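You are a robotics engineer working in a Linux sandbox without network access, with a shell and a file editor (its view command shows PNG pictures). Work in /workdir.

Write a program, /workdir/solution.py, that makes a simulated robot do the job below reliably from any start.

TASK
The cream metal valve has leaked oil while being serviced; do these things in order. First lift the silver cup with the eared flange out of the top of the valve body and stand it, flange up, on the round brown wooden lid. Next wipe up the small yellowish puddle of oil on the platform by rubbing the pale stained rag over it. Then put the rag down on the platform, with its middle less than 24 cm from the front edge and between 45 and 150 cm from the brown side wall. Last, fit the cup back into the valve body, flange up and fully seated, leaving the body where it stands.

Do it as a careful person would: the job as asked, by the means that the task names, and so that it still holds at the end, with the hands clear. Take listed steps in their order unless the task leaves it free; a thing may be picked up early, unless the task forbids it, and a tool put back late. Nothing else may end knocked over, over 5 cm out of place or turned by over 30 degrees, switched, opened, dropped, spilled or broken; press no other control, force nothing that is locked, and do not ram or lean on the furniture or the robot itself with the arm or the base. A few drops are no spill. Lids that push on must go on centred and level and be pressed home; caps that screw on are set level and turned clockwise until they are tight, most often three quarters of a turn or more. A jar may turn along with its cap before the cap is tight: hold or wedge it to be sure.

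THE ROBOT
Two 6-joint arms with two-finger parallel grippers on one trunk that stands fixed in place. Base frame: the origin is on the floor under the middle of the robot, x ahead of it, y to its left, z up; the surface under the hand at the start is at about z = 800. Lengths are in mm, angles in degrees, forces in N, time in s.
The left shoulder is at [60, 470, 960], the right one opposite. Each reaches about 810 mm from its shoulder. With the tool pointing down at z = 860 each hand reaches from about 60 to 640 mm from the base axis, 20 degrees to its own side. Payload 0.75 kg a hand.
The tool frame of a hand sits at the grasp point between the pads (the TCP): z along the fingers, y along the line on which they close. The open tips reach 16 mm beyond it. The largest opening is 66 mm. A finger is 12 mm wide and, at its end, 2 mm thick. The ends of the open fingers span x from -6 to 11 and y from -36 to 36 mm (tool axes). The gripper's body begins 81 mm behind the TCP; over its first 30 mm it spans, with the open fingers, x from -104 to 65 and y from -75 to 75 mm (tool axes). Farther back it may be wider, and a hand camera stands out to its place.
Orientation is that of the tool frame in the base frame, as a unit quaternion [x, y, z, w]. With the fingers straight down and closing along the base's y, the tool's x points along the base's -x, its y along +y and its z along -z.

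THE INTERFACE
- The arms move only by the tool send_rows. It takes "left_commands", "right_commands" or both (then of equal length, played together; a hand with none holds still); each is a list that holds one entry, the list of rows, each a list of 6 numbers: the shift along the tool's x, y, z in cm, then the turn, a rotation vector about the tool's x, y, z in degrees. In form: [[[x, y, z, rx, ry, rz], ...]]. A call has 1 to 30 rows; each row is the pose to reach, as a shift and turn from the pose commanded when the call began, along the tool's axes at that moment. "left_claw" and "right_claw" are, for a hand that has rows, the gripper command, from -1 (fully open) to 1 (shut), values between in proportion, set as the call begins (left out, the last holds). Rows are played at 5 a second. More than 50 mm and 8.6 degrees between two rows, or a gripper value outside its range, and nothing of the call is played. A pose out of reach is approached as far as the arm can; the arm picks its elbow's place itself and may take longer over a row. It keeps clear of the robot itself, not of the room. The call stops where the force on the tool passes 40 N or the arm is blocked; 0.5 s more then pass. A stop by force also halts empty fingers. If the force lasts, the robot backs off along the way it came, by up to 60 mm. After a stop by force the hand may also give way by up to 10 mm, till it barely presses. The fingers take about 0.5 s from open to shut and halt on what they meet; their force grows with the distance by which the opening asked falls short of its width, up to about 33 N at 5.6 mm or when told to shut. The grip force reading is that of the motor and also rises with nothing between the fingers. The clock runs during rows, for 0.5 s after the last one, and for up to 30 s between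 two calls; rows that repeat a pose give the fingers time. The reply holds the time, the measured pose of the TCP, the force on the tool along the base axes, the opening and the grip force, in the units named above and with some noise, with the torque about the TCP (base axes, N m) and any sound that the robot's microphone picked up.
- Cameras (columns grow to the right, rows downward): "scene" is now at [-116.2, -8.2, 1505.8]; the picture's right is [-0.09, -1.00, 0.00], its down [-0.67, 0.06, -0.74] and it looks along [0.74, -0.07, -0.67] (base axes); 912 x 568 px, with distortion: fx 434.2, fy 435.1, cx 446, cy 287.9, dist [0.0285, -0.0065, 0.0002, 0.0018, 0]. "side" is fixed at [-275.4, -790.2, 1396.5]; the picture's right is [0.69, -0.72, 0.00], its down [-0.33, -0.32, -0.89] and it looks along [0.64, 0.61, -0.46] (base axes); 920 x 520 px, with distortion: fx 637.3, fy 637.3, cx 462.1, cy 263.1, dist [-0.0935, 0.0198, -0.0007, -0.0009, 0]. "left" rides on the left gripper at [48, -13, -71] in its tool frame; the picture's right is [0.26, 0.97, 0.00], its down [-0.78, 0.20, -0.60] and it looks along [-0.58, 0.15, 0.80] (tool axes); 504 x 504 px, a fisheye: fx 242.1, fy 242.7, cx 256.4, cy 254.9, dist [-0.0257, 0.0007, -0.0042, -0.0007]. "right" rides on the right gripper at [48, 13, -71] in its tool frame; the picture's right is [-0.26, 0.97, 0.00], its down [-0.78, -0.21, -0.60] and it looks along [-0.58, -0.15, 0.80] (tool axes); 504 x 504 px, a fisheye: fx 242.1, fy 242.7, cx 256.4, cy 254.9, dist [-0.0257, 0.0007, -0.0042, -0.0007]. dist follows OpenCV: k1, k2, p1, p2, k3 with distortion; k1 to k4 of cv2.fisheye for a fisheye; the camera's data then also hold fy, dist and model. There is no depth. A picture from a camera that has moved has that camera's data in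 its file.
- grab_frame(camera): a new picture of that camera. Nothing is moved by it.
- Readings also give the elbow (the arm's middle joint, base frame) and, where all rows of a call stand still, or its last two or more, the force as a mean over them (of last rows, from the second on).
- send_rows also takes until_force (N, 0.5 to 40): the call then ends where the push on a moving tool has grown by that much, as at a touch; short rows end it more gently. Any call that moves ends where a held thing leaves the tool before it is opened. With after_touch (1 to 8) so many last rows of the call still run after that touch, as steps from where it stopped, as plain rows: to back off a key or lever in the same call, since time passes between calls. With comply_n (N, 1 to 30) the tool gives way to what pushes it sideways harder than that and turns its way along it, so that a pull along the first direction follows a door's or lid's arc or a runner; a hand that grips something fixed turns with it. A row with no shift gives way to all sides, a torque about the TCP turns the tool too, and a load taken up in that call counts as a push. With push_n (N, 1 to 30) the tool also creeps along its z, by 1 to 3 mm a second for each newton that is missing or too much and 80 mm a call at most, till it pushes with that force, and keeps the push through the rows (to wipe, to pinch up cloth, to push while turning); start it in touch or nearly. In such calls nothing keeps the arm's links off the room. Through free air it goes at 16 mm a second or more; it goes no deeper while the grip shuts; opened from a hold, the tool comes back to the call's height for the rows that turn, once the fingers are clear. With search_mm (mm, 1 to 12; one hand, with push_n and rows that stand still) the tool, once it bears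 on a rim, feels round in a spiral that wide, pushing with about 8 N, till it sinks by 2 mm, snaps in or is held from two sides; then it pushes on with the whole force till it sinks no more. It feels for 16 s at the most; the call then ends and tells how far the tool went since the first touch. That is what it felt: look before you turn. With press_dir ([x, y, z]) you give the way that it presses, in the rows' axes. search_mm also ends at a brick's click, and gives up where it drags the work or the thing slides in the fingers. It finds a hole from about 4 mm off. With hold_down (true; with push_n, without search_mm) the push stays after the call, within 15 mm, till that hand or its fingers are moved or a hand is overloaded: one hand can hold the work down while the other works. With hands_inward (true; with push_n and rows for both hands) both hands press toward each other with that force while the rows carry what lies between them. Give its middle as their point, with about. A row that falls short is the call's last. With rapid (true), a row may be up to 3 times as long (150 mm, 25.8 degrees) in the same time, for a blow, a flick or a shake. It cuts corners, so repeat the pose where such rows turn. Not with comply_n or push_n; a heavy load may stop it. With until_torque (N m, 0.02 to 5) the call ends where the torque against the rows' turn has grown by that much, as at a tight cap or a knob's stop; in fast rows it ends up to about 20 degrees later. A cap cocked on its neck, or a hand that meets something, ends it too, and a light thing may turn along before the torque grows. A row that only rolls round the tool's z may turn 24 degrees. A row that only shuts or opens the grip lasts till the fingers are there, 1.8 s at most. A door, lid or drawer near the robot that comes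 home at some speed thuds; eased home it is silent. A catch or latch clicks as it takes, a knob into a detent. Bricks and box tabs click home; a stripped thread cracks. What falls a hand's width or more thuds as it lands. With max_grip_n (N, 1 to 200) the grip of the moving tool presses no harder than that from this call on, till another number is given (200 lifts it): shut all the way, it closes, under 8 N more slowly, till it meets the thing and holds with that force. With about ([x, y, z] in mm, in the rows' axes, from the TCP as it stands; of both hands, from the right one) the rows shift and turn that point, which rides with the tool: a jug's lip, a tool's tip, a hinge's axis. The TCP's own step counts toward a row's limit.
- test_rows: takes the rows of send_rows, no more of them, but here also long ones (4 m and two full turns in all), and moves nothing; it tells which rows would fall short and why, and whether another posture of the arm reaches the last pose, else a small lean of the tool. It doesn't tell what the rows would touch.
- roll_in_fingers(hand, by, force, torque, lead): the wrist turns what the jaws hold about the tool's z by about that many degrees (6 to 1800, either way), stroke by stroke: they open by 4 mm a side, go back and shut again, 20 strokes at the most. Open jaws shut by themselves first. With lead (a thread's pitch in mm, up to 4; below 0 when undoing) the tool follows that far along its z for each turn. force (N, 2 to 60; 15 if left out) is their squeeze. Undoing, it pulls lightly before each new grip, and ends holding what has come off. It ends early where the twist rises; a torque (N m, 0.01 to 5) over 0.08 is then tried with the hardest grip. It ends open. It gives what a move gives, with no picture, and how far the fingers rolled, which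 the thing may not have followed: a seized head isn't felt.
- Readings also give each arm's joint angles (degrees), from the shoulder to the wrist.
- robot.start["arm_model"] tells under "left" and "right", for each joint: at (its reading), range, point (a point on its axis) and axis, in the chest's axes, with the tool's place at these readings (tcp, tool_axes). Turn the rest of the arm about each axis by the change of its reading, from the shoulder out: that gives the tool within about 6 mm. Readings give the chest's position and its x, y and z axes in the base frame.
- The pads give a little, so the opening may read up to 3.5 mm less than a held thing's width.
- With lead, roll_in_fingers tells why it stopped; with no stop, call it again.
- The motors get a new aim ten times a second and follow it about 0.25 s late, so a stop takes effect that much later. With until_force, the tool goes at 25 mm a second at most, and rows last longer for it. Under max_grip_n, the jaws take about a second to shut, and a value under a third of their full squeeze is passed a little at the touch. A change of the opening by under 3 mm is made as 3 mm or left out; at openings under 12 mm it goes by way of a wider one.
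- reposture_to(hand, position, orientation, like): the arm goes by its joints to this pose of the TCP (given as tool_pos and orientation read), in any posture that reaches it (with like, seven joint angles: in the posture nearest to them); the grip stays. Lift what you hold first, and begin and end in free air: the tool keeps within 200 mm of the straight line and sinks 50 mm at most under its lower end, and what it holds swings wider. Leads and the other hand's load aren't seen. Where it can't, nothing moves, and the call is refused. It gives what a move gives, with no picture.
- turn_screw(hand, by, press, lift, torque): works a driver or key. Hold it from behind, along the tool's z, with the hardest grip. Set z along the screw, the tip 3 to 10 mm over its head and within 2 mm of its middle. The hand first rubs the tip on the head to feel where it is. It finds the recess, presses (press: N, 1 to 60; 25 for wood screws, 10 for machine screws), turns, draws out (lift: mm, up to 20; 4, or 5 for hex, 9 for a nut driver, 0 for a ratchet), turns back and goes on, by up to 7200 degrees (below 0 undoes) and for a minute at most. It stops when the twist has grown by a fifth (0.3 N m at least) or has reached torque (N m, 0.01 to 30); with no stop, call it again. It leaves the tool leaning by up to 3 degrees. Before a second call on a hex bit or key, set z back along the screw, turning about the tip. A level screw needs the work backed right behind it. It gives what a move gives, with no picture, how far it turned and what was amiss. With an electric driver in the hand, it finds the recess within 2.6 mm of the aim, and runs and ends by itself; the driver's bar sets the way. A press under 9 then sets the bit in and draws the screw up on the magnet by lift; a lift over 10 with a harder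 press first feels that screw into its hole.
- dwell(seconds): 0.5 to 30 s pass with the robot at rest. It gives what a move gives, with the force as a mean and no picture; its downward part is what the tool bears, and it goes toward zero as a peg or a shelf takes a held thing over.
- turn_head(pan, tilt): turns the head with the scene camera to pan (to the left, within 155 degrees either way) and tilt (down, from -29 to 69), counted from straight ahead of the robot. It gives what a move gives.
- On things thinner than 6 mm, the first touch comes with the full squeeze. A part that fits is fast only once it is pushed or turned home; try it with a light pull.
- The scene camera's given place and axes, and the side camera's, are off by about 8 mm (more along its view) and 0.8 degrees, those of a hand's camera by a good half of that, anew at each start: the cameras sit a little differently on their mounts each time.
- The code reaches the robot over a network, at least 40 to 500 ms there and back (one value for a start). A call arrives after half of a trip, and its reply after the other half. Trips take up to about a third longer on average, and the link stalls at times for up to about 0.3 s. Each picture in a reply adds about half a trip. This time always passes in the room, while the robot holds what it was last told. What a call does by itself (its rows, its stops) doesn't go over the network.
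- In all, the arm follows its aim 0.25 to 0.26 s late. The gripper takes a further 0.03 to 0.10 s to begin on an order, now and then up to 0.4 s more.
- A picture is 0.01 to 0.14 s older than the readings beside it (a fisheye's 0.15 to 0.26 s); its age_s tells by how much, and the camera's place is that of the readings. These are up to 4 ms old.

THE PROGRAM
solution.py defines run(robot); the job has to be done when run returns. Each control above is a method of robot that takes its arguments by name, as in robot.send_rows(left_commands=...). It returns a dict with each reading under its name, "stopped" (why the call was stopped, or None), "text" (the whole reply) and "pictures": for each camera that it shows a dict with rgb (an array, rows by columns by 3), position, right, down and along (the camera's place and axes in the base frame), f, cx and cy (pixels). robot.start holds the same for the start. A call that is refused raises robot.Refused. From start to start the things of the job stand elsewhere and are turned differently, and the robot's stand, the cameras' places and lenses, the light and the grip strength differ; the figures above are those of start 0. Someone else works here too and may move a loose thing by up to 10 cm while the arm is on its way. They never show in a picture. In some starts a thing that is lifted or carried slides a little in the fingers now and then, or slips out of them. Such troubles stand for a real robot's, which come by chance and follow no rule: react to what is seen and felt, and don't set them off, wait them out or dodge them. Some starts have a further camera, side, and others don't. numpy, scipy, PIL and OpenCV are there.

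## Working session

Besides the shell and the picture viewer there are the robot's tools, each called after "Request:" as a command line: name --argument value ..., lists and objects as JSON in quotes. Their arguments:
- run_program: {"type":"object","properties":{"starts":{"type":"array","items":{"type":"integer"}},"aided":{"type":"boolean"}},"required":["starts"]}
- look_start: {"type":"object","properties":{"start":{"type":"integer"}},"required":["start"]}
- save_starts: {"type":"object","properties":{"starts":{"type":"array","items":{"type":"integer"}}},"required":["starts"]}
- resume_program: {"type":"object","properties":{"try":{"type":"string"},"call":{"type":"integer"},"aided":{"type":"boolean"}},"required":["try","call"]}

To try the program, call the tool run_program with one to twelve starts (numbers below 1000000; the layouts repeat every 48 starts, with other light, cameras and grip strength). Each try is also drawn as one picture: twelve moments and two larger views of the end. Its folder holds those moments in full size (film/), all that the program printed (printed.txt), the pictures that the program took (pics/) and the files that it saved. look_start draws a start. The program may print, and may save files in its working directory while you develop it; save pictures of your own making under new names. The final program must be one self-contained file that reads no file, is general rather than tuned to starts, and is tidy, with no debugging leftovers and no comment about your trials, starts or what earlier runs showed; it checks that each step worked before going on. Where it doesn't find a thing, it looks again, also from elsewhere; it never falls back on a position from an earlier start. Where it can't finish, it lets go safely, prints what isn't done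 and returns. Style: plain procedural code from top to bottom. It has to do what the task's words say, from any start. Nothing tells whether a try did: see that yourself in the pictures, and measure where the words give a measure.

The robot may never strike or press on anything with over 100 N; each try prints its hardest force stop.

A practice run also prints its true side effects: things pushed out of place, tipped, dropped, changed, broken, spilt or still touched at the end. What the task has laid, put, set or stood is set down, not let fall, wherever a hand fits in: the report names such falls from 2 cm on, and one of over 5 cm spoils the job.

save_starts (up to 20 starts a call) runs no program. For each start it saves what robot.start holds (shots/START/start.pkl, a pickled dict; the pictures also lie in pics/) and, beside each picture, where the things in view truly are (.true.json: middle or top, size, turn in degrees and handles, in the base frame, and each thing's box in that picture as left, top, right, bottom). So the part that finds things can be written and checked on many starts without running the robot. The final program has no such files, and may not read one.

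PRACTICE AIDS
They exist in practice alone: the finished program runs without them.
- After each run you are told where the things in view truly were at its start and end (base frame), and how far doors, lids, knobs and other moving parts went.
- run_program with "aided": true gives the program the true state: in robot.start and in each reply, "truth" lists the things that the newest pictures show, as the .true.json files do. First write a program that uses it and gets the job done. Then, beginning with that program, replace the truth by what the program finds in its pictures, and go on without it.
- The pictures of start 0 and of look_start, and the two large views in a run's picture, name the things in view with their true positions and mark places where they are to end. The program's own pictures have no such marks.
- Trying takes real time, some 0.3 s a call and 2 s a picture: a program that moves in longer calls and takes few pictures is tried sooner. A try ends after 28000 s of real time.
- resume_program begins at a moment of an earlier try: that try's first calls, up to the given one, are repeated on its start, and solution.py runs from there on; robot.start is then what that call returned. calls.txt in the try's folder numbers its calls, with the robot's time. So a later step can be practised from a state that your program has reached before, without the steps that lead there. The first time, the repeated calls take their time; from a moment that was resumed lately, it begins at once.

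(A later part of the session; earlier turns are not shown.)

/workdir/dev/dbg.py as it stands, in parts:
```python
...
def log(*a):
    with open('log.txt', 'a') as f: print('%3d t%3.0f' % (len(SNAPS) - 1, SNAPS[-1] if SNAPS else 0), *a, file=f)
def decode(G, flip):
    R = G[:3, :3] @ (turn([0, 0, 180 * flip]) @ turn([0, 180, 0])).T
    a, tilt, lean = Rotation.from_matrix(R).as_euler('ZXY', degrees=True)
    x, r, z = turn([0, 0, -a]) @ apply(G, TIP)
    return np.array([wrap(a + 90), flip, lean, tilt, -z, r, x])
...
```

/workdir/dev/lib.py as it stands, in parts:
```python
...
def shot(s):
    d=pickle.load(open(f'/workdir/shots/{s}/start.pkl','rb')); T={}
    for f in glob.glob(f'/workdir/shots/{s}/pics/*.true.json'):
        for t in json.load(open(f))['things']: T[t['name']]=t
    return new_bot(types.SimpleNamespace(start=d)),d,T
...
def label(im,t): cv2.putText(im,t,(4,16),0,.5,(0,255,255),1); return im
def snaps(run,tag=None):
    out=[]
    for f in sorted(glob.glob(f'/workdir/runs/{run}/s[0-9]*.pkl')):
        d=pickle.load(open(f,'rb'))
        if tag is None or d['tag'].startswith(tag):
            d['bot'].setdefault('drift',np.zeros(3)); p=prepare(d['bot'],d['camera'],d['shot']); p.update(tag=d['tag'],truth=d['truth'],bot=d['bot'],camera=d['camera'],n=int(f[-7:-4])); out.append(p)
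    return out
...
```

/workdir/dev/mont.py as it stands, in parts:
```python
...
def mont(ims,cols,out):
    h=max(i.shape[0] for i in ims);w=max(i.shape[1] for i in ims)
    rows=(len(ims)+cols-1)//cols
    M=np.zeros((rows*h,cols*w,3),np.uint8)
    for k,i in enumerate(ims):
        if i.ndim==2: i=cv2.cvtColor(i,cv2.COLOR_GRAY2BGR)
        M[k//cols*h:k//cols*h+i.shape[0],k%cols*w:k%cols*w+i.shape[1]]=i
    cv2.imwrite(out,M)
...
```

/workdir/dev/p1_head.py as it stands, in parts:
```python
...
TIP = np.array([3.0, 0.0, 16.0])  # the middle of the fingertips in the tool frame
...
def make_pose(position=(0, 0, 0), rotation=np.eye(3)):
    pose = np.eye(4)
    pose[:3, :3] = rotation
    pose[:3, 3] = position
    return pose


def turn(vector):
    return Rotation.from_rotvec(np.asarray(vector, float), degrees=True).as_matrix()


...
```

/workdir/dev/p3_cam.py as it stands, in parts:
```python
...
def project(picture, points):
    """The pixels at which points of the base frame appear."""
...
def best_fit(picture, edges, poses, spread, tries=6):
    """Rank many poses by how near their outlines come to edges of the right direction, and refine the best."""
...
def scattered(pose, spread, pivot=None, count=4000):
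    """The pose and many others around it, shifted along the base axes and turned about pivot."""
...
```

```bash
cd /workdir/dev; cat p7_cup.py p9_job.py dbg.py nowipe.py
```

```text
# ---------------------------------------------------------------- the cup

def reach_margin(bot, tool):
    """The left arm's least margin at this pose and on the ways into it and out of it."""
    return min(posture(bot, "left", pose)[1] for pose in (tool, shifted(tool, 35 * UP), backed(tool, 60)))


def clearance(tool, things):
    """How far the half-open gripper stays from the platform, the valve body and the lid."""
    sections = (((-2, 9), 20, 16), ((-18, 18), 40, -30), ((30, 70), 35, -60), ((-104, 0, 65), 75, -81))
    points = apply(tool, [(x, y, z) for xs, half, z in sections for x in xs for y in (-half, 0, half)])
    gaps = [points[:, 2] - PLATFORM_Z]
    for top, radius in ((things["body"][:3, 3] + 5 * UP, 62.0), (things["lid"], LID_RADIUS)):
        gaps.append(np.maximum(length(points[:, :2] - top[:2]) - radius, points[:, 2] - top[2]))
    return np.min(gaps)


def choose_grip(bot, things, cup):
    """The most comfortable pinch that reaches the cup, and if possible the valve body's seat as well."""
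    seat = things["body"] @ cup_in_body()
    choices = []
    for rank, (bearing, depth) in enumerate(CUP_GRIPS):
        for flipped in (False, True):
            for lean in (0, 10, -10, 20, 30):
                grip = grip_on_cup(bearing, depth, -lean if flipped else lean, flipped)
                margin, gap = reach_margin(bot, cup @ grip), clearance(cup @ grip, things)
                if margin > 2 and gap > 4:
                    seat_margin = np.clip(reach_margin(bot, seat @ grip), -10, 20)
                    awkward = 0.25 * abs(lean) + 0.1 * abs(posture(bot, "left", cup @ grip)[0][3]) + rank
                    choices.append((1.5 * (min(margin, 20) + seat_margin) + min(gap, 12) - awkward, grip))
    if not choices:
        raise Trouble("the cup is out of reach")
    return max(choices, key=lambda choice: choice[0])[1]


def reachable_spin(bot, goal, held):
    """The held cup's goal, turned about its own axis no further than the arm needs."""
    for needed in (7, 1):
        for spin in sorted(range(-180, 180, 10), key=abs):
            spun = goal @ make_pose(rotation=turn([0, 0, spin]))
            if reach_margin(bot, spun @ np.linalg.inv(held)) > needed:
                return spun
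    raise Trouble("the cup's place is out of reach")


def glide(bot, tool, way, distances):
    """Take the left hand along a line through tool in short steps, each of which makes up for the last one's miss."""
    for distance in distances:
        goal = shifted(tool, distance * way)
        move(bot, "left", goal, 12.0 + 0.6 * length(goal[:3, 3] - tool_pose(bot, "left")[:3, 3]))


def open_and_back_off(bot):
    tool = tool_pose(bot, "left")
    set_opening(bot, "left", CUP_OPENING)
    glide(bot, shifted(tool, 3 * UP), -tool[:3, 2], (4, 12, 28, 55))


def look_at_held_cup(bot, held):
    """The cup's pose in the tool frame, and the picture of what shows around it."""
    picture = look(bot, "left")
    if picture["opening"] < 2.0:
        raise Mishap("The cup has slipped out of the fingers.")
    tool = picture["tool"]
    for spread in ([2, 2, 2, 5, 5, 5], [5, 5, 5, 15, 15, 15], [10, 10, 10, 35, 35, 25]):
        cup, share = best_fit(picture, cup_edges, scattered(tool @ held, spread, tool[:3, 3]), [20] * 6)
        if share > 0.62:
            break
    log('  held', '%.2f' % share, picture['opening'], cup[:3, 3], difference(tool @ held, cup))
    if share > 0.5:
        held = np.linalg.inv(tool) @ cup
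    return held, without_cup(picture, tool @ held)


def pick_cup(bot, things, cup):
    """Close in on the cup, pinch it and lift it. Returns its pose in the tool frame."""
    grip = choose_grip(bot, things, cup)
    log('pick', decode(grip, int((grip[:3, 1] @ grip[:3, 3]) < 0)), posture(bot, 'left', cup @ grip))
    set_opening(bot, "left", CUP_OPENING)
    if travel(bot, "left", backed(cup @ grip, 85)):
        raise Mishap("The hand was stopped on its way to the cup.")
    for distances, allowed in (((70,), 25.0), ((48, 34), 6.0), ((19, 8), 5.0)):
        tool = cup @ grip
        glide(bot, tool, -tool[:3, 2], distances)
        expected, cup = cup, sight_cup(look(bot, "left"), cup)
        if cup is None or length(cup[:3, 3] - expected[:3, 3]) > allowed:
            raise Mishap("The cup isn't where it was.")
    settle(bot, "left", cup @ grip, tolerance=1.3, speed=20.0)
    log('  at grip', difference(cup @ grip, tool_pose(bot, 'left')))
    if length(difference(tool_pose(bot, "left"), cup @ grip)[:3]) > 6.0 or set_opening(bot, "left", 0.0) < 3.0:
        raise Mishap("The fingers have missed the cup.")
    glide(bot, tool_pose(bot, "left"), cup[:3, 2] if cup[2, 2] > 0.95 else UP, (5, 14, 35))
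    return np.linalg.inv(grip)


def hover(bot, goal, held, rim):
    """Hold the cup above goal, as far to one side as it takes to see rim past it, and look."""
    held, picture = look_at_held_cup(bot, held)
    above = shifted(reachable_spin(bot, goal, held), 70 * UP) @ np.linalg.inv(held)
    choices = []
    for aside in ((x, y, 0) for x in range(-60, 61, 20) for y in range(-60, 61, 20)):
        tool = shifted(above, aside)
        seen = share_in_view(picture, apply(picture["tool"] @ np.linalg.inv(tool), rim))
        choices.append((min(posture(bot, "left", tool)[1], 12) + 40 * min(seen, 0.7) - 0.06 * length(aside), tool))
    travel(bot, "left", max(choices, key=lambda choice: choice[0])[1])
    return look_at_held_cup(bot, held)


def poise(bot, goal, held):
    """Bring the cup down to a little above goal. Returns its pose in the tool frame and whether it has kept it."""
    glide(bot, goal @ np.linalg.inv(held), goal[:3, 2], (40, 26))
    before, held = held, look_at_held_cup(bot, held)[0]
    return held, length(apply(held, -CUP_HEIGHT * UP) - apply(before, -CUP_HEIGHT * UP)) < 4.0


def place_error(cup, goal):
    """How far the cup's foot is beside its goal and above it, and how far the cup is cocked."""
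    foot = apply(np.linalg.inv(goal) @ cup, -CUP_HEIGHT * UP)
    return length(foot[:2]), foot[2] + CUP_HEIGHT, angle_between(cup[:3, 2], goal[:3, 2])


def carry_to_lid(bot, things, held):
    """Take the held cup over the lid and lower it until the lid bears it. Returns its pose in the tool frame."""
    for _ in range(8):
        lid, tool = things["lid"], tool_pose(bot, "left")
        swing = yaw_of(leaning(bot, "left", lid)) - yaw_of(leaning(bot, "left", tool[:3, 3]))
        goal = make_pose(lid + CUP_HEIGHT * UP, turn([0, 0, yaw_of(tool @ held) + swing]))
        held, picture = hover(bot, goal, held, ring(LID_RADIUS, lid[2], 36, centre=lid[:2])[0])
        seen = find_lid(picture, box_around(lid, 130))
        log('  lid seen', lid, seen)
        things["lid"] = search(bot, "the wooden lid", find_lid) if seen is None else seen
        if length(things["lid"] - lid) > 15.0:
            continue
        goal = reachable_spin(bot, shifted(goal, things["lid"] - lid), held)
        held, steady = poise(bot, goal, held)
        for height in (14, 6, 0, -5, -10) if steady else ():
            glide(bot, goal @ np.linalg.inv(held), UP, [height])
            log('  down', height, np.array(place_error(tool_pose(bot, "left") @ held, goal)))
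            if height <= 0 and place_error(tool_pose(bot, "left") @ held, goal)[1] > height + 2.5:
                return held
    raise Trouble("the cup can't be set down on the lid")


def carry_to_body(bot, things, held):
    """Take the held cup over the body and feel for the socket with light touches. Returns its pose in the tool frame."""
    touches = 0
    for _ in range(10):
        body = things["body"]
        held, picture = hover(bot, body @ cup_in_body(), held, apply(body, ring(SOCKET_RADIUS, 0.0, 36)[0]))
        seen = sight_body(picture, body)
        things["body"] = locate_body(bot, body) if seen is None else seen
        for _ in range(0 if seen is None else 3):
            aside = turn([0, 0, 137.5 * touches]) @ [0.6 * np.sqrt(touches), 0, 0] + [-0.2, 0.6, 0]
            goal = reachable_spin(bot, seen @ make_pose(aside) @ cup_in_body(), held)
            held, steady = poise(bot, goal, held)
            if not steady:
                break
            glide(bot, goal @ np.linalg.inv(held), goal[:3, 2], (18, 12, 7, 1.5))
            touches += 1
            log('  touch', touches, apply(np.linalg.inv(seen) @ tool_pose(bot, "left") @ held, -56 * UP), true_spigot(bot, tool_pose(bot, "left") @ held, seen))
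            if place_error(tool_pose(bot, "left") @ held, goal)[1] < 5.0:
                glide(bot, tool_pose(bot, "left"), goal[:3, 2], [-4])
                return held
    raise Trouble("the cup doesn't go into the socket")


def locate_body(bot, body):
    found = search(bot, "the valve body", lambda picture: find_body(picture, body))
    return standing_body(found)


def locate_cup(bot):
    """Find the cup anew, first from afar and then from close by."""
    set_opening(bot, "left", MAX_OPENING)
    for roll in (0, 90, -90):
        cup = search(bot, "the cup", find_cup)
        cup = sight_cup(view_from_above(bot, "left", cup[:3, 3], roll=roll), cup, span=120.0)
        if cup is not None:
            return cup
    raise Trouble("the cup can't be made out from close by")


def shift_cup(bot, things, cup, carry):
    """Pick the cup up, carry it and let it go. Returns where it is then, whatever has happened on the way."""
    try:
        held = carry(bot, things, pick_cup(bot, things, cup))
        cup = tool_pose(bot, "left") @ held
        open_and_back_off(bot)
        cup = sight_cup(look(bot, "left"), cup)
    except Mishap as mishap:
        print(mishap)
        log('MISHAP', mishap)
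        open_and_back_off(bot)
        cup = None
    return locate_cup(bot) if cup is None else cup


def stand_cup_on_lid(bot, things, cup):
    """Returns the cup's pose on the lid."""
    for _ in range(6):
        cup = shift_cup(bot, things, cup, carry_to_lid)
        things["lid"] = search(bot, "the wooden lid", lambda picture: find_lid(without_cup(picture, cup)))
        beside, above, cocked = place_error(cup, make_pose(things["lid"] + CUP_HEIGHT * UP))
        log('on lid?', np.array([beside, above, cocked]), things['lid'])
        if beside < 28.0 and abs(above) < 10.0 and cocked < 8.0:
            return cup
    raise Trouble("the cup doesn't stay on the lid")


def seat_cup(bot, things, cup):
    for _ in range(6):
        cup = shift_cup(bot, things, cup, carry_to_body)
        beside, above, cocked = place_error(cup, things["body"] @ cup_in_body())
        log('seated?', np.array([beside, above, cocked]))
        if beside < 15.0 and abs(above) < 4.0 and cocked < 5.0:
            return
    raise Trouble("the cup doesn't go home in the body")


# ---------------------------------------------------------------- the job

def let_go(bot, hand, things):
    """Set down what a hand still holds, on the freest part of the platform before it, and open the fingers."""
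    if 1.0 < bot["read"][hand + "_opening"] < 22.0:
        taken = [things["body"][:2, 3], things["lid"][:2]]
        side = np.sign(PARKING[hand][1])
        spot = max(((x, side * y) for x in (330, 430) for y in range(150, 501, 50)),
                   key=lambda place: length(np.subtract(taken, place)).min())
        tool = tool_pose(bot, hand)
        swing = yaw_of(leaning(bot, hand, [*spot, 0.0])) - yaw_of(leaning(bot, hand, tool[:3, 3]))
        height = CUP_HEIGHT + 10.0 if hand == "left" else 30.0
        travel(bot, hand, make_pose([*spot, PLATFORM_Z + height], turn([0, 0, swing]) @ tool[:3, :3]))
        press_down(bot, hand, 2.0)
        set_opening(bot, hand, CUP_OPENING if hand == "left" else MAX_OPENING)


def run(robot):
    bot, things = new_bot(robot), {}
    undone = ["standing the cup on the lid", "wiping up the oil", "putting the rag down", "fitting the cup back"]
    try:
        calibrate_cameras(bot)
        cup = calibrate_arms(bot)
        things["body"] = cup @ np.linalg.inv(cup_in_body())
        things["wall"] = search(bot, "the brown side wall", find_side_wall, pan=30.0)
        things["edge"] = search(bot, "the platform's front edge", find_front_edge)
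        things["puddle"] = search(bot, "the puddle of oil", find_puddle)
        things["lid"] = search(bot, "the wooden lid", find_lid)
        log('wall', things['wall'], things['edge'], things['puddle'])

        cup = stand_cup_on_lid(bot, things, cup)
        undone.remove("standing the cup on the lid")

        from_wall = np.clip(things["wall"] - things["puddle"][1] + 230.0, 600.0, 1350.0)
        spot = np.array([things["edge"] + 135.0, things["wall"] - from_wall])
        clean, rag = wipe_up_oil(bot, things, spot)
        if clean:
            undone.remove("wiping up the oil")
        leave_rag(bot, things, spot, rag)
        undone.remove("putting the rag down")

        seat_cup(bot, things, cup)
        undone.remove("fitting the cup back")
    except (Trouble, robot.Refused) as trouble:
        print("Stopped:", trouble)
    for hand in HANDS:
        try:
            let_go(bot, hand, things)
            park(bot, hand)
        except robot.Refused as refusal:
            print("The", hand, "hand can't be taken away:", refusal)
    print("Not done: " + ", ".join(undone) + "." if undone else "All done.")

import pickle
np.set_printoptions(suppress=True, linewidth=200, precision=1)
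SNAPS = []
def look(bot, camera, tag=''):
    if camera in HANDS:
        bot["read"] = bot["robot"].dwell(seconds=0.5)
    r = bot["robot"].grab_frame(camera=camera)
    shot = r["pictures"][camera]
    import sys
    tag = tag or '/'.join(sys._getframe(k).f_code.co_name for k in (1, 2))
    bot['truth'] = {t['name']: t for t in r.get('truth', [])}
    d = dict(camera=camera, shot=shot, tag=tag, truth=bot['truth'], bot={k: ({a: b for a, b in v.items() if a != 'pictures'} if k == 'read' else v) for k, v in bot.items() if k in ('read', 'arms', 'chest', 'slack', 'mount', 'bias', 'drift')})
    f = sys._getframe(1)
    while f and 'things' not in f.f_locals: f = f.f_back
    d['things'] = f and dict(f.f_locals['things'])
    pickle.dump(d, open('s%03d.pkl' % len(SNAPS), 'wb')); SNAPS.append(bot['read']['time'])
    return prepare(bot, camera, shot)
def truth(r, name):
    for t in r['truth']:
        if t['name'] == name: return t
def state(bot, hand):
    r = bot['read']
    return 'F%s op%.1f/%.0f %s' % (np.array(r.get(hand + '_mean force', r[hand + '_contact_force'])), r[hand + '_opening'], r[hand + '_finger_force'], r['stopped'] or '')
def log(*a):
    with open('log.txt', 'a') as f: print('%3d t%3.0f' % (len(SNAPS) - 1, SNAPS[-1] if SNAPS else 0), *a, file=f)
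def decode(G, flip):
    R = G[:3, :3] @ (turn([0, 0, 180 * flip]) @ turn([0, 180, 0])).T
    a, tilt, lean = Rotation.from_matrix(R).as_euler('ZXY', degrees=True)
    x, r, z = turn([0, 0, -a]) @ apply(G, TIP)
    return np.array([wrap(a + 90), flip, lean, tilt, -z, r, x])
def log_follow(bot, hand, start, target, reached, lead, rest, options):
    if not options and not bot['read']['stopped']:
        with open('follow.txt', 'a') as f: print(*['%.3f' % v for v in np.r_[HANDS.index(hand), rest, bot['read'][hand + '_opening'], start, target, reached, bot['slack'][hand], lead, tool_pose(bot, hand)[:3, 3] - shoulder(bot, hand)]], file=f)
def true_spigot(bot, cup, body):
    T = {t['name']: t for t in bot['read'].get('truth', [])}
    if 'valve body seat' in T and 'flanged cup' in T:
        return body[:3, :3].T @ (np.array(T['flanged cup']['centre']) - 28 * cup[:3, 2] - T['valve body seat']['top']) + [1, 2.8, -8.5]
def wipe_up_oil(*a): return True, None
def leave_rag(bot, *a): park(bot, 'left')
```

```bash
cd /workdir/dev; cat p8_rag.py; cat lib.py ed.py pre.py t1.py mont.py; ls . ../runs
```

```text
# ---------------------------------------------------------------- the rag

def on_platform(bot, place, yaw, least_lean=0.0):
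    """The right tool with its fingertips level on the platform, leaning along yaw as far as the arm needs."""
    for lean in np.arange(least_lean, 41.0, 5.0):
        rotation = turn([0, 0, yaw]) @ turn([0, 180 - lean, 0])
        pose = make_pose([*place[:2], PLATFORM_Z] - rotation @ TIP, rotation)
        if min(posture(bot, "right", shifted(pose, height * UP))[1] for height in (0, 60)) > 8:
            return pose
    return None


def holds_rag(bot):
    return 1.0 < bot["read"]["right_opening"] < 40.0


def pick_rag(bot, near=None):
    """Pinch up the rag's middle. near is where it was let go, once it has been handled."""
    for attempt in range(5):
        set_opening(bot, "right", MAX_OPENING)
        places = search(bot, "the rag", lambda picture: find_rag(picture, near))
        middle = places[np.argmin(length(places - places.mean(axis=0)))]
        outward = yaw_of(leaning(bot, "right", [*middle, 0.0])) - 180.0
        poses = [on_platform(bot, middle, outward + yaw) for yaw in (-40 + 20 * attempt, -20, 0)]
        pose = next((pose for pose in poses if pose is not None), None)
        if pose is None:
            raise Trouble("the rag is out of reach")
        travel(bot, "right", shifted(pose, 70 * UP))
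        seen = find_rag(look(bot, "right"), middle)
        log('rag', middle, len(places) * 4, None if seen is None else (seen.mean(axis=0), len(seen) * 4))
        if seen is None or length(seen.mean(axis=0) - middle) > 50.0:
            continue
        settle(bot, "right", shifted(pose, 6 * UP), tolerance=3.0, speed=60.0)
        press_down(bot, "right", 2.0)
        log('  pinch', state(bot, 'right'), apply(tool_pose(bot, 'right'), TIP))
        set_opening(bot, "right", 0.0)
        move(bot, "right", shifted(pose, 60 * UP), 80)
        log('  lifted', state(bot, 'right'))
        if holds_rag(bot):
            return
        near = middle
    raise Trouble("the rag can't be pinched up")


def strokes(oil, body, along):
    """A zigzag over the oil with strokes along one axis, each there and back, that keeps off the valve body."""
    low, high = oil.min(axis=0) - 8.0, oil.max(axis=0) + 8.0
    ends = [low[along] - 14.0, high[along] + 14.0, low[along] - 14.0]
    lanes = np.linspace(low[1 - along], high[1 - along], int((high - low)[1 - along] / 13.0) + 2)
    corners = np.array([(lane, end) if along else (end, lane) for lane in lanes for end in ends])
    places = np.vstack([np.linspace(start, end, int(length(end - start) / 16.0) + 2)[1:]
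                        for start, end in zip(corners, corners[1:])])
    away = places - body[:2, 3]
    return body[:2, 3] + unit(away) * np.maximum(length(away), 85.0)[:, None]


def rub(bot, things, oil, along):
    """Rub the held rag over the oil with a steady push, the wrist leaning away from the valve body."""
    places = strokes(oil, things["body"], along)
    toward = things["body"][:2, 3] - oil.mean(axis=0)
    pose = on_platform(bot, places[0], np.clip(np.degrees(np.arctan2(toward[1], toward[0])), 30, 120), 15.0)
    if pose is None:
        raise Trouble("the oil is out of reach")
    move(bot, "right", make_pose([*pose[:2, 3], max(tool_pose(bot, "right")[2, 3], pose[2, 3] + 25)], pose[:3, :3]))
    move(bot, "right", shifted(pose, 8 * UP), 80)
    press_down(bot, "right", 7.0)
    for index in range(0, len(places), 27):
        if not holds_rag(bot):
            return
        tool = tool_pose(bot, "right")
        path = [joint_angles(bot, "right")]
        for place in places[index:index + 27]:
            path.append(solve_joints(bot, "right", shifted(pose, [*(place - places[0]), tool[2, 3] - pose[2, 3]]), path[-1]))
        follow(bot, "right", path[1:], rest=0, push_n=7.0, press_dir=[float(value) for value in -tool[2, :3]])
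        log('  rub', state(bot, 'right'), apply(tool_pose(bot, 'right'), TIP))


def lay_rag(bot, place):
    """Bring the held rag down onto the platform."""
    pose = on_platform(bot, place, yaw_of(tool_pose(bot, "right")) - 180.0)
    move(bot, "right", over(bot, "right", tool_pose(bot, "right"), PLATFORM_Z + 110), rest=0)
    move(bot, "right", shifted(pose, 100 * UP), rest=0)
    move(bot, "right", shifted(pose, 8 * UP), 100)


def release_rag(bot):
    set_opening(bot, "right", MAX_OPENING)
    move(bot, "right", shifted(tool_pose(bot, "right"), 70 * UP), 60)


def survey_oil(bot, puddle):
    return find_oil(view_from_above(bot, "right", puddle, 200.0), puddle)


def wipe_up_oil(bot, things, spot):
    """Wipe, lay the rag down at spot and look, until no oil shows. Returns whether none does, and where the rag is."""
    puddle, near = things["puddle"], None
    oil = survey_oil(bot, puddle)
    log('puddle', puddle, len(oil) * 4, oil.mean(axis=0))
    if len(oil) * CELL ** 2 < 2500:
        oil = ring(45.0, 0.0, 12, centre=puddle[:2])[0][:, :2]
    for _ in range(5):
        body = locate_body(bot, things["body"])
        if length(difference(body, things["body"])[:2]) > 12.0:
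            things["body"] = body
        pick_rag(bot, near)
        move(bot, "right", over(bot, "right", tool_pose(bot, "right"), PLATFORM_Z + 150), rest=0)
        for along in (1, 0):
            if holds_rag(bot):
                rub(bot, things, oil, along)
        if holds_rag(bot):
            lay_rag(bot, spot)
        near, kept = tool_pose(bot, "right")[:2, 3], holds_rag(bot)
        release_rag(bot)
        if kept:
            oil = survey_oil(bot, puddle)
            log('oil left', len(oil) * 4)
        if len(oil) == 0:
            break
    return len(oil) == 0, near


def leave_rag(bot, things, spot, near):
    """See to it that the rag's middle lies well within the strip that is meant for it."""
    for _ in range(4):
        near = search(bot, "the rag", lambda picture: find_rag(picture, near)).mean(axis=0)
        log('rag lies', near, near[0] - things["edge"], things["wall"] - near[1])
        if 60.0 < near[0] - things["edge"] < 200.0 and 520.0 < things["wall"] - near[1] < 1430.0:
            return
        pick_rag(bot, near)
        lay_rag(bot, spot)
        release_rag(bot)
        near = spot
    raise Trouble("the rag doesn't lie where it should")


import glob,pickle,json,types,time
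exec(''.join(open(f).read() for f in sorted(glob.glob('/workdir/dev/p[0-9]_*.py'))))
from mont import mont,scat
np.set_printoptions(suppress=True,linewidth=200,precision=2)
def L(run,n): return pickle.load(open(f'/workdir/runs/{run}/{n}.pkl','rb'))
def shot(s):
    d=pickle.load(open(f'/workdir/shots/{s}/start.pkl','rb')); T={}
    for f in glob.glob(f'/workdir/shots/{s}/pics/*.true.json'):
        for t in json.load(open(f))['things']: T[t['name']]=t
    return new_bot(types.SimpleNamespace(start=d)),d,T
def draw(p,edges,pose,size=400,pad=1.25,im=None,mask=True):
    pts,tg=edges(apply(np.linalg.inv(pose),p['pose'][:3,3]),p); sg=[1]*len(pts); uv=project(p,apply(pose,pts))
    c=(uv.max(0)+uv.min(0))/2; r=(uv.max(0)-uv.min(0)).max()/2*pad; s=size/(2*r)
    M=np.array([[s,0,size/2-s*c[0]],[0,s,size/2-s*c[1]]]); src=p['rgb'][:,:,::-1].copy()
    if mask: src[p['free']==0]=src[p['free']==0]//2+np.array([60,0,0],np.uint8)
    im=cv2.warpAffine(src,M,(size,size),flags=cv2.INTER_CUBIC)
    for u,g in zip(uv@M[:,:2].T+M[:,2],sg): cv2.circle(im,(int(round(u[0])),int(round(u[1]))),1,(0,0,255) if g else (0,255,0),-1)
    return im
def label(im,t): cv2.putText(im,t,(4,16),0,.5,(0,255,255),1); return im
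def snaps(run,tag=None):
    out=[]
    for f in sorted(glob.glob(f'/workdir/runs/{run}/s[0-9]*.pkl')):
        d=pickle.load(open(f,'rb'))
        if tag is None or d['tag'].startswith(tag):
            d['bot'].setdefault('drift',np.zeros(3)); p=prepare(d['bot'],d['camera'],d['shot']); p.update(tag=d['tag'],truth=d['truth'],bot=d['bot'],camera=d['camera'],n=int(f[-7:-4])); out.append(p)
    return out
def tcup(T):
    R=seated_rotation((T['flanged cup']['yaw']+wrap(T['valve body']['yaw']-12-T['flanged cup']['yaw'])/2)); return make_pose(np.array(T['valve body seat']['top'])+55.5*R[:,2],R)
def findcup(p,pose):
    x,y=pose[:2,3]
    c=[k for z in (-20,-10,0,10,20) for k in search_outline(p,cup_edges,[turn([0,0,a])@pose[:3,:3] for a in range(-10,11,5)],pose[2,3]+z,(x-30,x+30,y-30,y+30),1)]
    return max((fit_outline([p],cup_edges,k,[20,20,20,5,5,10],(10,6,4,3,2,2)) for k in c),key=lambda x:x[1])
def rect(p,pose,half=70,s=6,z=0):
    g=(np.arange(2*half*s)-half*s)/s; X,Y=np.meshgrid(g,-g)
    uv=project(p,apply(pose,np.stack([X,Y,z+0*X],-1))).astype(np.float32)
    im=cv2.remap(p['rgb'][:,:,::-1],uv,None,cv2.INTER_CUBIC)
    for a in range(-half,half,10):
        for b in range(-half,half,10): cv2.circle(im,(half*s+s*a,half*s-s*b),1 if a and b else 2,(0,0,255) if a and b else (255,0,0),-1)
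    return im
def tbody(T,h=8):
    R=turn([0,0,T['valve body seat']['yaw']])@turn([7,0,0]); return make_pose(np.array(T['valve body seat']['top'])+h*R[:,2],R)
def topim(p,box=(200,720,-560,460),z=800,cell=1.,grid=50):
    global CELL
    CELL=cell; f,fr=top_view(p,p['rgb'][:,:,::-1],z,box); CELL=2.; f[~fr]*=.3; im=np.ascontiguousarray(f[::-1,::-1].astype(np.uint8))
    if grid:
        for x in range(0,1000,grid):
            for y in range(-1000,1000,grid): cv2.circle(im,(int((box[3]-y)/cell),int((box[1]-x)/cell)),2 if x%100==0 and y%100==0 else 1,(0,0,255) if y else (255,0,0),-1)
    return im
def seated_rotation(yaw): return resting_body(yaw + 12) @ turn([0, 0, -12])
def log(*a): print(*a)
def rep(f,*pairs):
    s=open(f).read()
    for a,b in zip(pairs[::2],pairs[1::2]):
        assert s.count(a)==1,(f,a,s.count(a))
        s=s.replace(a,b)
    open(f,'w').write(s)
def fn(f,name,new):
    import re
    s=open(f).read(); a=s.index('def %s('%name); m=re.search(r'\n\n\n',s[a:]); b=a+m.end() if m else len(s)
    open(f,'w').write(s[:a]+(new.strip('\n')+'\n\n\n' if new else '')+s[b:])
import pickle,sys,numpy as np
d=pickle.load(open('/workdir/runs/%s/s%03d.pkl'%(sys.argv[1],int(sys.argv[2])),'rb'))
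b={k:v for k,v in d['bot'].items() if k!='read'}
print('def resumed(robot):\n    bot = pickle.loads(%r)\n    bot.update(robot=robot, read=robot.dwell(seconds=0.5))\n    return bot, pickle.loads(%r)'%(pickle.dumps(b),pickle.dumps(d.get('things'))))
from lib import *
import sys
S=snaps(sys.argv[1])
for p in S[int(sys.argv[2]):int(sys.argv[3])]:
    T=p['truth']; r=p['bot']['read']
    def g(n):
        t=T.get(n)
        return '-' if t is None else '%s y%.0f'%(np.round(t.get('middle',t.get('centre',t.get('top')))),t.get('yaw',0))
    print(p['n'],'%.0f'%r['time'],p['tag'][:22],g('flanged cup'),g('valve body'),[g(n) for n in T if 'lid' in n],np.round(r['left_contact_force']),np.round(r['left_joint angles']))
import cv2,numpy as np,sys
def mont(ims,cols,out):
    h=max(i.shape[0] for i in ims);w=max(i.shape[1] for i in ims)
    rows=(len(ims)+cols-1)//cols
    M=np.zeros((rows*h,cols*w,3),np.uint8)
    for k,i in enumerate(ims):
        if i.ndim==2: i=cv2.cvtColor(i,cv2.COLOR_GRAY2BGR)
        M[k//cols*h:k//cols*h+i.shape[0],k%cols*w:k%cols*w+i.shape[1]]=i
    cv2.imwrite(out,M)
def scat(x,y,c=None,w=270,h=190):
    im=np.full((h,w,3),255,np.uint8); x=np.array(x);y=np.array(y)
    X=lambda v:int(10+(v-x.min())/(np.ptp(x)+1e-9)*(w-20)); Y=lambda v:int(h-15-(v-y.min())/(np.ptp(y)+1e-9)*(h-30))
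    cv2.line(im,(X(0),0),(X(0),h),(200,)*3); cv2.line(im,(0,Y(0)),(w,Y(0)),(200,)*3)
    c=np.zeros(len(x)) if c is None else (c-np.min(c))/np.ptp(c)
    for a,b,k in zip(x,y,c): cv2.circle(im,(X(a),Y(b)),2,(int(255*(1-k)),0,int(255*k)),-1)
    cv2.putText(im,'x %.2f..%.2f y %.2f..%.2f'%(x.min(),x.max(),y.min(),y.max()),(3,11),0,.4,(0,0,0)); cv2.rectangle(im,(0,0),(w,h),(0,0,0))
    return im
.:
ba.py
bak
base.py
circ.py
dbg.py
dbg_old.py
e1.py
e2.py
e3.py
e4.py
e5.py
e6.py
e7.py
e8.py
e9.py
ed.py
fing.py
fing2.py
fr.py
fr2.py
geo.py
lib.py
m.png
m2.png
mk
mont.py
nowipe.py
p1_head.py
p2_arm.py
p3_cam.py
p4_things.py
p5_find.py
p6_look.py
p7_cup.py
p8_rag.py
p9_job.py
poses0.pkl
pre.py
t1.py
t2.py
t3.py
t4.py
t5.py

../runs:
003_start0
004_start1
004_start3
004_start6
005_start22
005_start27
005_start7
006_start0
007_start0
008_start0
009_start0
010_start0
011_start0
012_start0
013_start0
014_start0
015_start19
015_start2
015_start27
015_start8
016_start8
017_start8
018_start8
019_start8
020_start1
020_start10
020_start12
020_start17
020_start19
020_start3
020_start4
020_start5
020_start6
020_start7
020_start8
020_start9
```

```bash
cd /workdir/dev; ls ../runs/020_start4 | head -8; tail -32 ../runs/020_start4/log.txt | cut -c1-170; echo; tail -22 ../runs/020_start19/log.txt | cut -c1-200; grep -n "left the tool" -B3 -A2 ../runs/020_start19/calls.txt | cut -c1-200
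```

```text
calls.txt
film
film.png
follow.txt
log.txt
pics
printed.txt
s000.pkl
 19 t159   sight 0.80 [367.2  49.6 931. ] [-0.   0.4 -0.1  0.  -0.   0.1]
 19 t159   at grip [-0.3 -0.   0.7 -0.   0.  -0.1]
 20 t170   held 0.85 9.2 [372.2  54.2 966.2] [ 0.7  0.9 -1.1 -1.8  2.4  0.9]
 21 t178   held 0.79 9.2 [324.9 264.3 961. ] [ 0.1 -0.6 -0.7  0.4  0.1 -0.4]
 21 t178   lid seen [304. 264. 838.] [296. 260. 838.]
 22 t184   held 0.82 9.2 [295.7 260.4 920.1] [-0.3  0.1  0.6 -0.3  0.2  0.2]
 22 t184   down 14 [ 0.3 14.5  0.3]
 22 t184   down 6 [0.8 6.7 0.3]
 22 t184   down 0 [ 0.6 -1.1  0.1]
 22 t184   down -5 [ 0.5 -2.8  0.3]
 22 t184   down -10 [ 3.4 -3.5  0.8]
 23 t205   sight 0.88 [299.  258.8 890.9] [1.3 0.8 0.4 0.3 0.5 0.7]
 26 t220 on lid? [ 1.8 -3.1  0.2] [298. 260. 838.]
 26 t220 pick [ 52.    1.    0.  -32.   13.   32.8  -0. ] (array([ 69. ,   0.8, 130.7, -39.8,  56.3,  26.1]), 46.34280710385795)
 27 t235   sight 0.88 [298.8 259.  890.6] [-0.1  0.2 -0.3 -0.   0.  -0. ]
 28 t242   sight 0.86 [298.8 259.1 890.7] [-0.   0.1  0.1 -0.2  0.1 -0. ]
 29 t248   sight 0.84 [298.9 259.5 890.9] [ 0.1  0.4  0.2 -0.   0.2  0.1]
 29 t248   at grip [-0.5 -0.2  0.3 -0.1  0.  -0.2]
 30 t259   held 0.83 10.6 [299.7 263.1 914. ] [  0.7   4.  -11.3  -3.5  13.5   4.8]
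 31 t267   held 0.45 4.6 [352.4  39.  984. ] [-15.5  -7.5 -15.3  35.1  18.7  -7.1]
 31 t267   body 0.78 seen 0.89 [362.3  42.1 884.4] [-2.5 -0.9 -0.5 -0.   0.3 -0.7]
 32 t275   held 0.45 4.6 [353.9  42.3 942.9] [-14.1  -7.4 -16.   35.5  18.4  -7.1]
 32 t275   touch 1 [-1.2  1.2 -6.1] [-6.9 -2.4 27.6]
 33 t295   sight 0.21 [364.4  37.5 926.3] [ -0.9  -7.8  -4.4  -7.7  16.5 -15.1]
 34 t308   outline cup_edges 0.47 [ 576.6 -260.8  855.9] -56
 35 t316   outline cup_edges 0.45 [ 580.3 -260.4  855.9] -56
 36 t323   outline cup_edges 0.44 [ 557.1 -203.   856. ] -73
 37 t336   outline cup_edges 0.38 [ 589.5 -237.8  855.9] -91
 38 t351   outline cup_edges 0.33 [358.2  11.  855.7] 148
 39 t363   outline cup_edges 0.37 [555.7 481.1 894.2] 47
 40 t376   outline cup_edges 0.39 [596.5  75.4 894.1] 175
 41 t390   outline cup_edges 0.26 [ 531.7 -215.1  856. ] 162

 24 t230 on lid? [7.4 1.  0.6] [284. 266. 838.]
 24 t230 pick [ 90.    0.    0.  -32.   18.5  32.8   0. ] (array([ 20.7, -17.5, 150.9,  47.4,  31.3,   7. ]), 21.305854741171515)
 25 t243   sight 0.91 [291.2 267.3 895.1] [ 0.1 -0.8  0.2 -0.3 -0.4 -0.6]
 26 t250   sight 0.87 [291.5 268.  895.1] [ 0.4  0.7  0.   0.3  0.4 -0.1]
 27 t255   sight 0.87 [292.3 268.4 894.8] [ 0.7  0.4 -0.4 -0.1 -0.2  0.2]
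 27 t255   at grip [ 1.2 -0.5  0.1 -0.4  0.2  0. ]
 28 t266   held 0.84 12.2 [293.5 268.6 930.1] [-1.4  0.6 -0.8  0.8  1.2  0.2]
 28 t266   STOPPED [ 19.5 -31.1 135.4  29.3  55.1  30.5] [0.2, -2.4, 0.4] stopped in row 6 (left hand): the held thing left the tool; the commanded pose is now the measured one
 29 t271 MISHAP The cup has slipped out of the fingers.
 30 t287   outline cup_edges 0.46 [467.3 -75.2 855.9] -113
 31 t294   outline cup_edges 0.45 [ 595.5 -310.5  855.9] -55
 32 t301   outline cup_edges 0.46 [ 577.1 -304.5  855.9] -55
 33 t313   outline cup_edges 0.54 [450.9 -93.3 856. ] -131
 34 t331   sight 0.50 [461.5 -91.4 845.7] [ 10.6   1.9 -10.2  -2.7   2.2 -13.8]
 35 t340   outline cup_edges 0.46 [ 586.2 -308.2  855.9] -55
 36 t347   outline cup_edges 0.46 [467.  -84.  855.9] -125
 37 t355   outline cup_edges 0.44 [ 576.9 -304.6  855.9] -55
 38 t366   outline cup_edges 0.50 [456.9 -83.9 855.8] -47
 39 t380   outline cup_edges 0.30 [596.2 286.8 856. ] 33
 40 t394   outline cup_edges 0.40 [542.5 441.  856. ] 175
 41 t408   outline cup_edges 0.43 [ 603.7 -368.5  932.4] 48
 42 t422   outline cup_edges 0.28 [ 593.9 -340.5  855.9] -22
```

```bash
cd /workdir/dev; cat > t6.py <<'E'
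from lib import *
ims=[]
for run,ns in (('020_start4',(30,31,34,35,37,40)),('020_start19',(29,30,31,38,39,40))):
    S=snaps(run)
    for n in ns:
        p=S[n]; t=p['truth'].get('flanged cup')
        if t is None: ims.append(label(cv2.resize(p['rgb'][:,:,::-1],(300,300)),'none %d'%n)); continue
        if n in (34,30): print(t)
        c=np.array(t['centre'])
        uv=project(p,c+np.array([[x,y,z] for x in (-70,70) for y in (-70,70) for z in (-30,30)])); m=project(p,c); r=np.ptp(uv,axis=0).max()/2; s=150/r
        ims.append(label(cv2.warpAffine(p['rgb'][:,:,::-1],np.array([[s,0,150-s*m[0]],[0,s,150-s*m[1]]]),(300,300),flags=cv2.INTER_CUBIC),'%d %s'%(n,p['camera'])))
mont(ims,6,'m.png')
E
python3 t6.py
```

```text
{'name': 'flanged cup', 'centre': [303.0, 259.0, 889.0], 'size': [128.0, 104.0, 56.0], 'yaw': 154.0, 'tilt': 14, 'foot_top_z': [842.0, 936.0]}
{'name': 'flanged cup', 'centre': [647.0, 134.0, 842.0], 'size': [128.0, 104.0, 56.0], 'yaw': 134.0, 'tilt': 77, 'foot_top_z': [761.0, 924.0]}
{'name': 'flanged cup', 'centre': [244.0, 439.0, 828.0], 'size': [128.0, 104.0, 56.0], 'yaw': 27.0, 'tilt': 180, 'foot_top_z': [800.0, 856.0]}
```

View /workdir/dev/m.png

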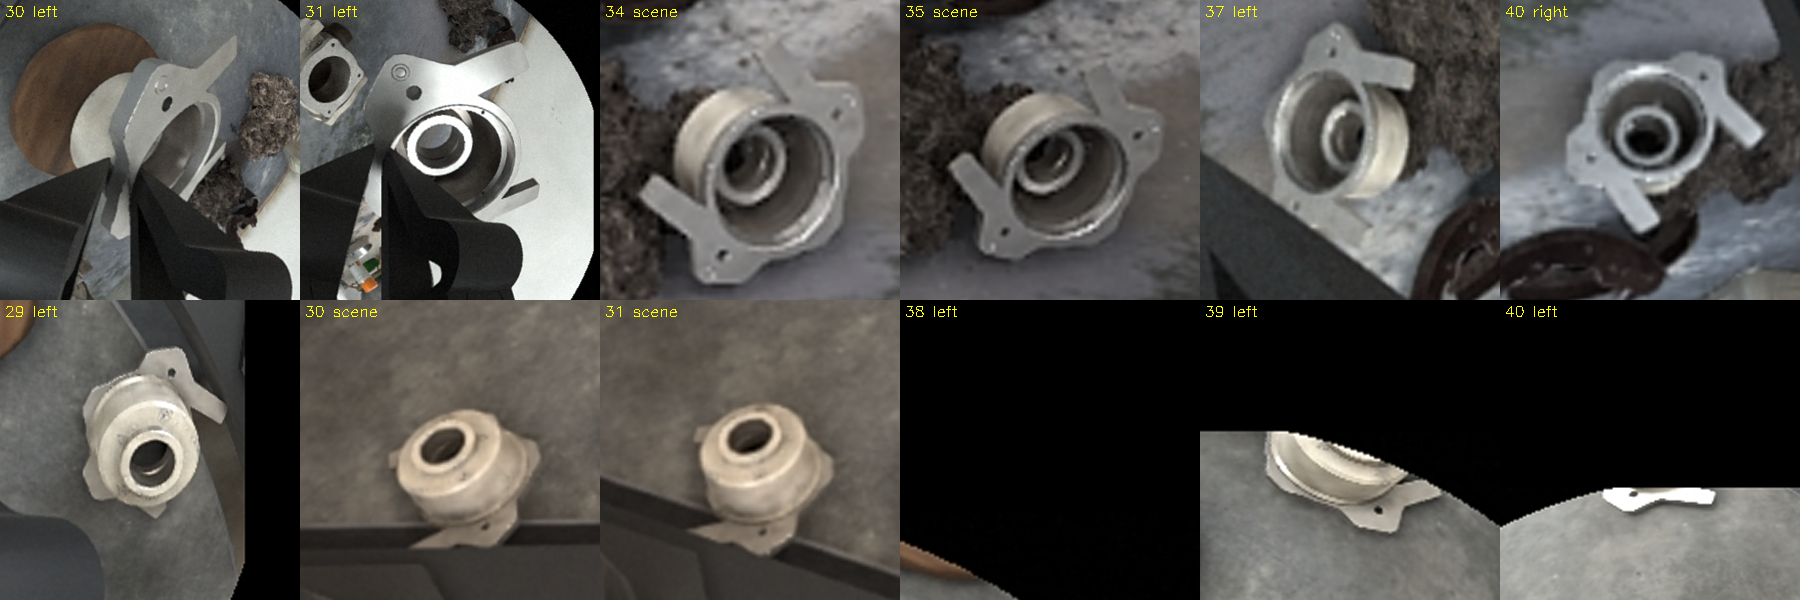

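```bash
cd /workdir/dev; cat > t7.py <<'E'
from lib import *
import sys,re
exec(open('dbg.py').read().split('def decode')[1].join(['def decode','']).split('def log_follow')[0])
np.set_printoptions(precision=1)
for run in sys.argv[1:]:
    S=snaps(run); print(run); last=None
    for line in open('/workdir/runs/%s/log.txt'%run):
        if ' pick ' in line:
            v=[float(x) for x in line.split('[')[1].split(']')[0].split()]; flip=int(v[1])
            R=turn([v[3],0,0])@turn([0,v[2],0])@turn([0,0,180*flip])@turn([0,180,0])
            held=np.linalg.inv(make_pose(rotation=turn([0,0,v[0]-90]))@make_pose(np.array([v[6],v[5],-v[4]])-R@TIP,R)); print('  pick',np.array(v)); last=None
        if ' held ' in line and 'STOP' not in line:
            p=S[int(line.split()[0])]; tool=p['tool']
            for spread in ([2, 2, 2, 5, 5, 5], [5, 5, 5, 15, 15, 15], [10, 10, 10, 45, 45, 25]):
                cup, share = best_fit(p, cup_edges, scattered(tool @ held, spread, tool[:3, 3]), [20] * 6)
                if share>.62: break
            held=np.linalg.inv(tool)@cup; d=decode(np.linalg.inv(held),flip)
            if last is None or np.abs(d-last).max()>1: print('   ',p['n'],'%.2f'%share,p['opening'],d,p['bot']['read']['left_finger_force'])
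            last=d
E
python3 t7.py 020_start4 020_start10 020_start17 020_start19 020_start8 020_start5
```

```text
020_start4
  pick [ 52.    1.    0.  -32.   13.   32.8  -0. ]
    20 0.85 9.2 [ 49.9   1.   -2.1 -34.4  13.4  33.1  -1.2] 22.3
  pick [ 52.    1.    0.  -32.   13.   32.8  -0. ]
    30 0.83 10.6 [ 48.1   1.    1.7 -45.8  10.   33.6  -3.1] 22.4
    31 0.47 4.6 [ 97.    1.   60.8 -43.8  -4.1  15.6  -4.4] 22.1
    32 0.49 4.6 [ 96.9   1.   61.2 -43.7  -4.4   6.1  -1.7] 21.9
020_start10
  pick [ 90.    1.   -0.  -32.   18.5  32.8   0. ]
    20 0.69 12.6 [ 88.4   1.    0.6 -32.7  18.8  29.4   0.1] 28.1
    21 0.77 12.0 [ 88.1   1.    3.8 -39.3  14.9  31.1  -0. ] 28.2
  pick [ 90.    0.    0.  -32.   18.5  32.8   0. ]
    28 0.82 12.6 [ 90.    0.   -0.  -30.6  18.5  31.8  -0. ] 27.9
    29 0.77 12.2 [ 89.9   0.   -0.1 -34.6  16.4  32.   -0.3] 28.3
020_start17
  pick [ 52.    0.    0.  -32.   13.   32.8  -0. ]
    20 0.76 9.2 [ 49.7   0.   -1.4 -32.5  14.4  31.8  -0.8] 26.2
    21 0.78 9.0 [ 46.7   0.   -0.6 -35.6  12.9  32.1  -2.3] 25.8
    23 0.79 9.0 [ 45.4   0.    0.6 -36.3  11.7  32.4  -2.7] 26.1
  pick [ 52.    1.    0.  -32.   13.   32.8  -0. ]
    29 0.76 9.2 [ 51.2   1.   -0.4 -31.8  12.9  31.7  -0.7] 26.6
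    33 0.73 9.2 [ 50.6   1.   -2.3 -30.9  12.8  31.3  -0.2] 26.1
  pick [ 52.    0.    0.  -32.   13.   32.8  -0. ]
    38 0.79 9.0 [ 49.6   0.   -0.9 -34.4  12.8  32.2  -1.4] 25.8
    39 0.78 9.0 [ 48.6   0.   -0.1 -35.2  11.7  32.7  -1.7] 25.8
    40 0.81 9.0 [ 48.6   0.   -0.5 -35.8  13.   32.4  -1.4] 25.8
    41 0.81 9.0 [ 48.5   0.   -2.8 -35.1  13.   32.4  -1.7] 26.3
    42 0.81 9.0 [ 48.4   0.   -4.8 -34.9  13.3  32.4  -1.2] 26.6
020_start19
  pick [ 52.    1.  -30.  -32.   13.   32.8   3. ]
    20 0.77 9.8 [ 53.8   1.  -28.7 -30.4  12.4  32.4   5.3] 33.4
    22 0.92 9.7 [ 52.3   1.  -28.5 -27.8  12.3  32.9   4.7] 33.6
  pick [ 90.    0.    0.  -32.   18.5  32.8   0. ]
    28 0.84 12.2 [ 89.2   0.   -1.  -33.3  18.4  31.2   1. ] 33.2
020_start8
  pick [-104.     0.    30.   -32.    13.5   32.8   -3. ]
    20 0.78 9.2 [-96.4   0.   29.7 -33.   12.8  34.9  -5.1] 33.0
  pick [-90.    0.   20.  -32.   13.5  32.8  -2. ]
    28 0.86 9.9 [-88.8   0.   20.2 -32.3  14.9  33.5  -1.8] 32.9
020_start5
  pick [ 90.    1.   -0.  -32.   18.5  32.8   0. ]
    20 0.71 12.6 [ 89.5   1.    0.3 -32.8  18.8  32.1  -0.4] 24.4
  pick [ 52.    0.    0.  -32.   13.   32.8  -0. ]
    28 0.84 9.3 [ 50.1   0.   -0.3 -34.8  12.4  32.7  -0.8] 24.4
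```

```bash
cd /workdir/dev; cat > t8.py <<'E'
from lib import *
import os,collections
A=collections.defaultdict(list)
for s in sorted(int(x) for x in os.listdir('/workdir/shots')):
    b,d,T=shot(s)
    for n,t in T.items(): A[n].append(list(t.get('centre',t.get('top',t.get('middle'))))+list(t.get('size',[0,0,0]))[:3])
np.set_printoptions(precision=0)
for n,v in A.items():
    try:
        v=np.array(v); print(n,len(v),v[:,:3].min(0),v[:,:3].max(0),v[0,3:])
    except Exception as e: print(n,e)
print(b['arms']['left']['range'])
E
python3 t8.py; python3 - <<'E'
import sys; sys.path.insert(0,'/workdir/dev')
from lib import *
S=snaps('020_start19'); cv2.imwrite('/workdir/dev/m.png',S[30]['rgb'][:,:,::-1])
E
```

```text
flanged cup 36 [ 284. -137.  905.] [474. 144. 905.] [128. 104.  56.]
wooden lid 36 [262. 118. 819.] [459. 394. 819.] [130. 130.  38.]
wiping rag 36 [ 579. -328.  806.] [ 579. -178.  806.] [0. 0. 0.]
platform front strip 36 [ 340. -200.  800.] [340. -50. 800.] [1100.  220.]
valve body seat 36 [ 291. -137.  877.] [466. 143. 877.] [46. 46.]
valve body 36 [ 284. -137.  841.] [474. 144. 841.] [ 96. 102.  86.]
wire brush 1 [ 515. -600.  820.] [ 515. -600.  820.] [266.  30.  40.]
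degreaser spray trigger 1 [ 527. -766. 1025.] [ 527. -766. 1025.] [0. 0. 0.]
nut 1 [ 614. -615.  818.] [ 614. -615.  818.] [19. 16.  8.]
pale cotton waste 4 [616. 374. 825.] [616. 474. 825.] [0. 0. 0.]
flake of brake lining 10 [548. 295. 801.] [548. 345. 801.] [11. 30.  3.]
stone mortar 4 [719. 640. 859.] [719. 740. 859.] [194. 190. 118.]
oily cotton waste 9 [639. 173. 819.] [639. 323. 819.] [0. 0. 0.]
plaster chip 2 [576. 249. 802.] [576. 249. 802.] [14.  9.  5.]
[[-175.0, 175.0], [-104.0, 70.0], [0.0, 0.0], [2.0, 178.0], [-175.0, 175.0], [-105.0, 126.0], [-175.0, 175.0]]
```

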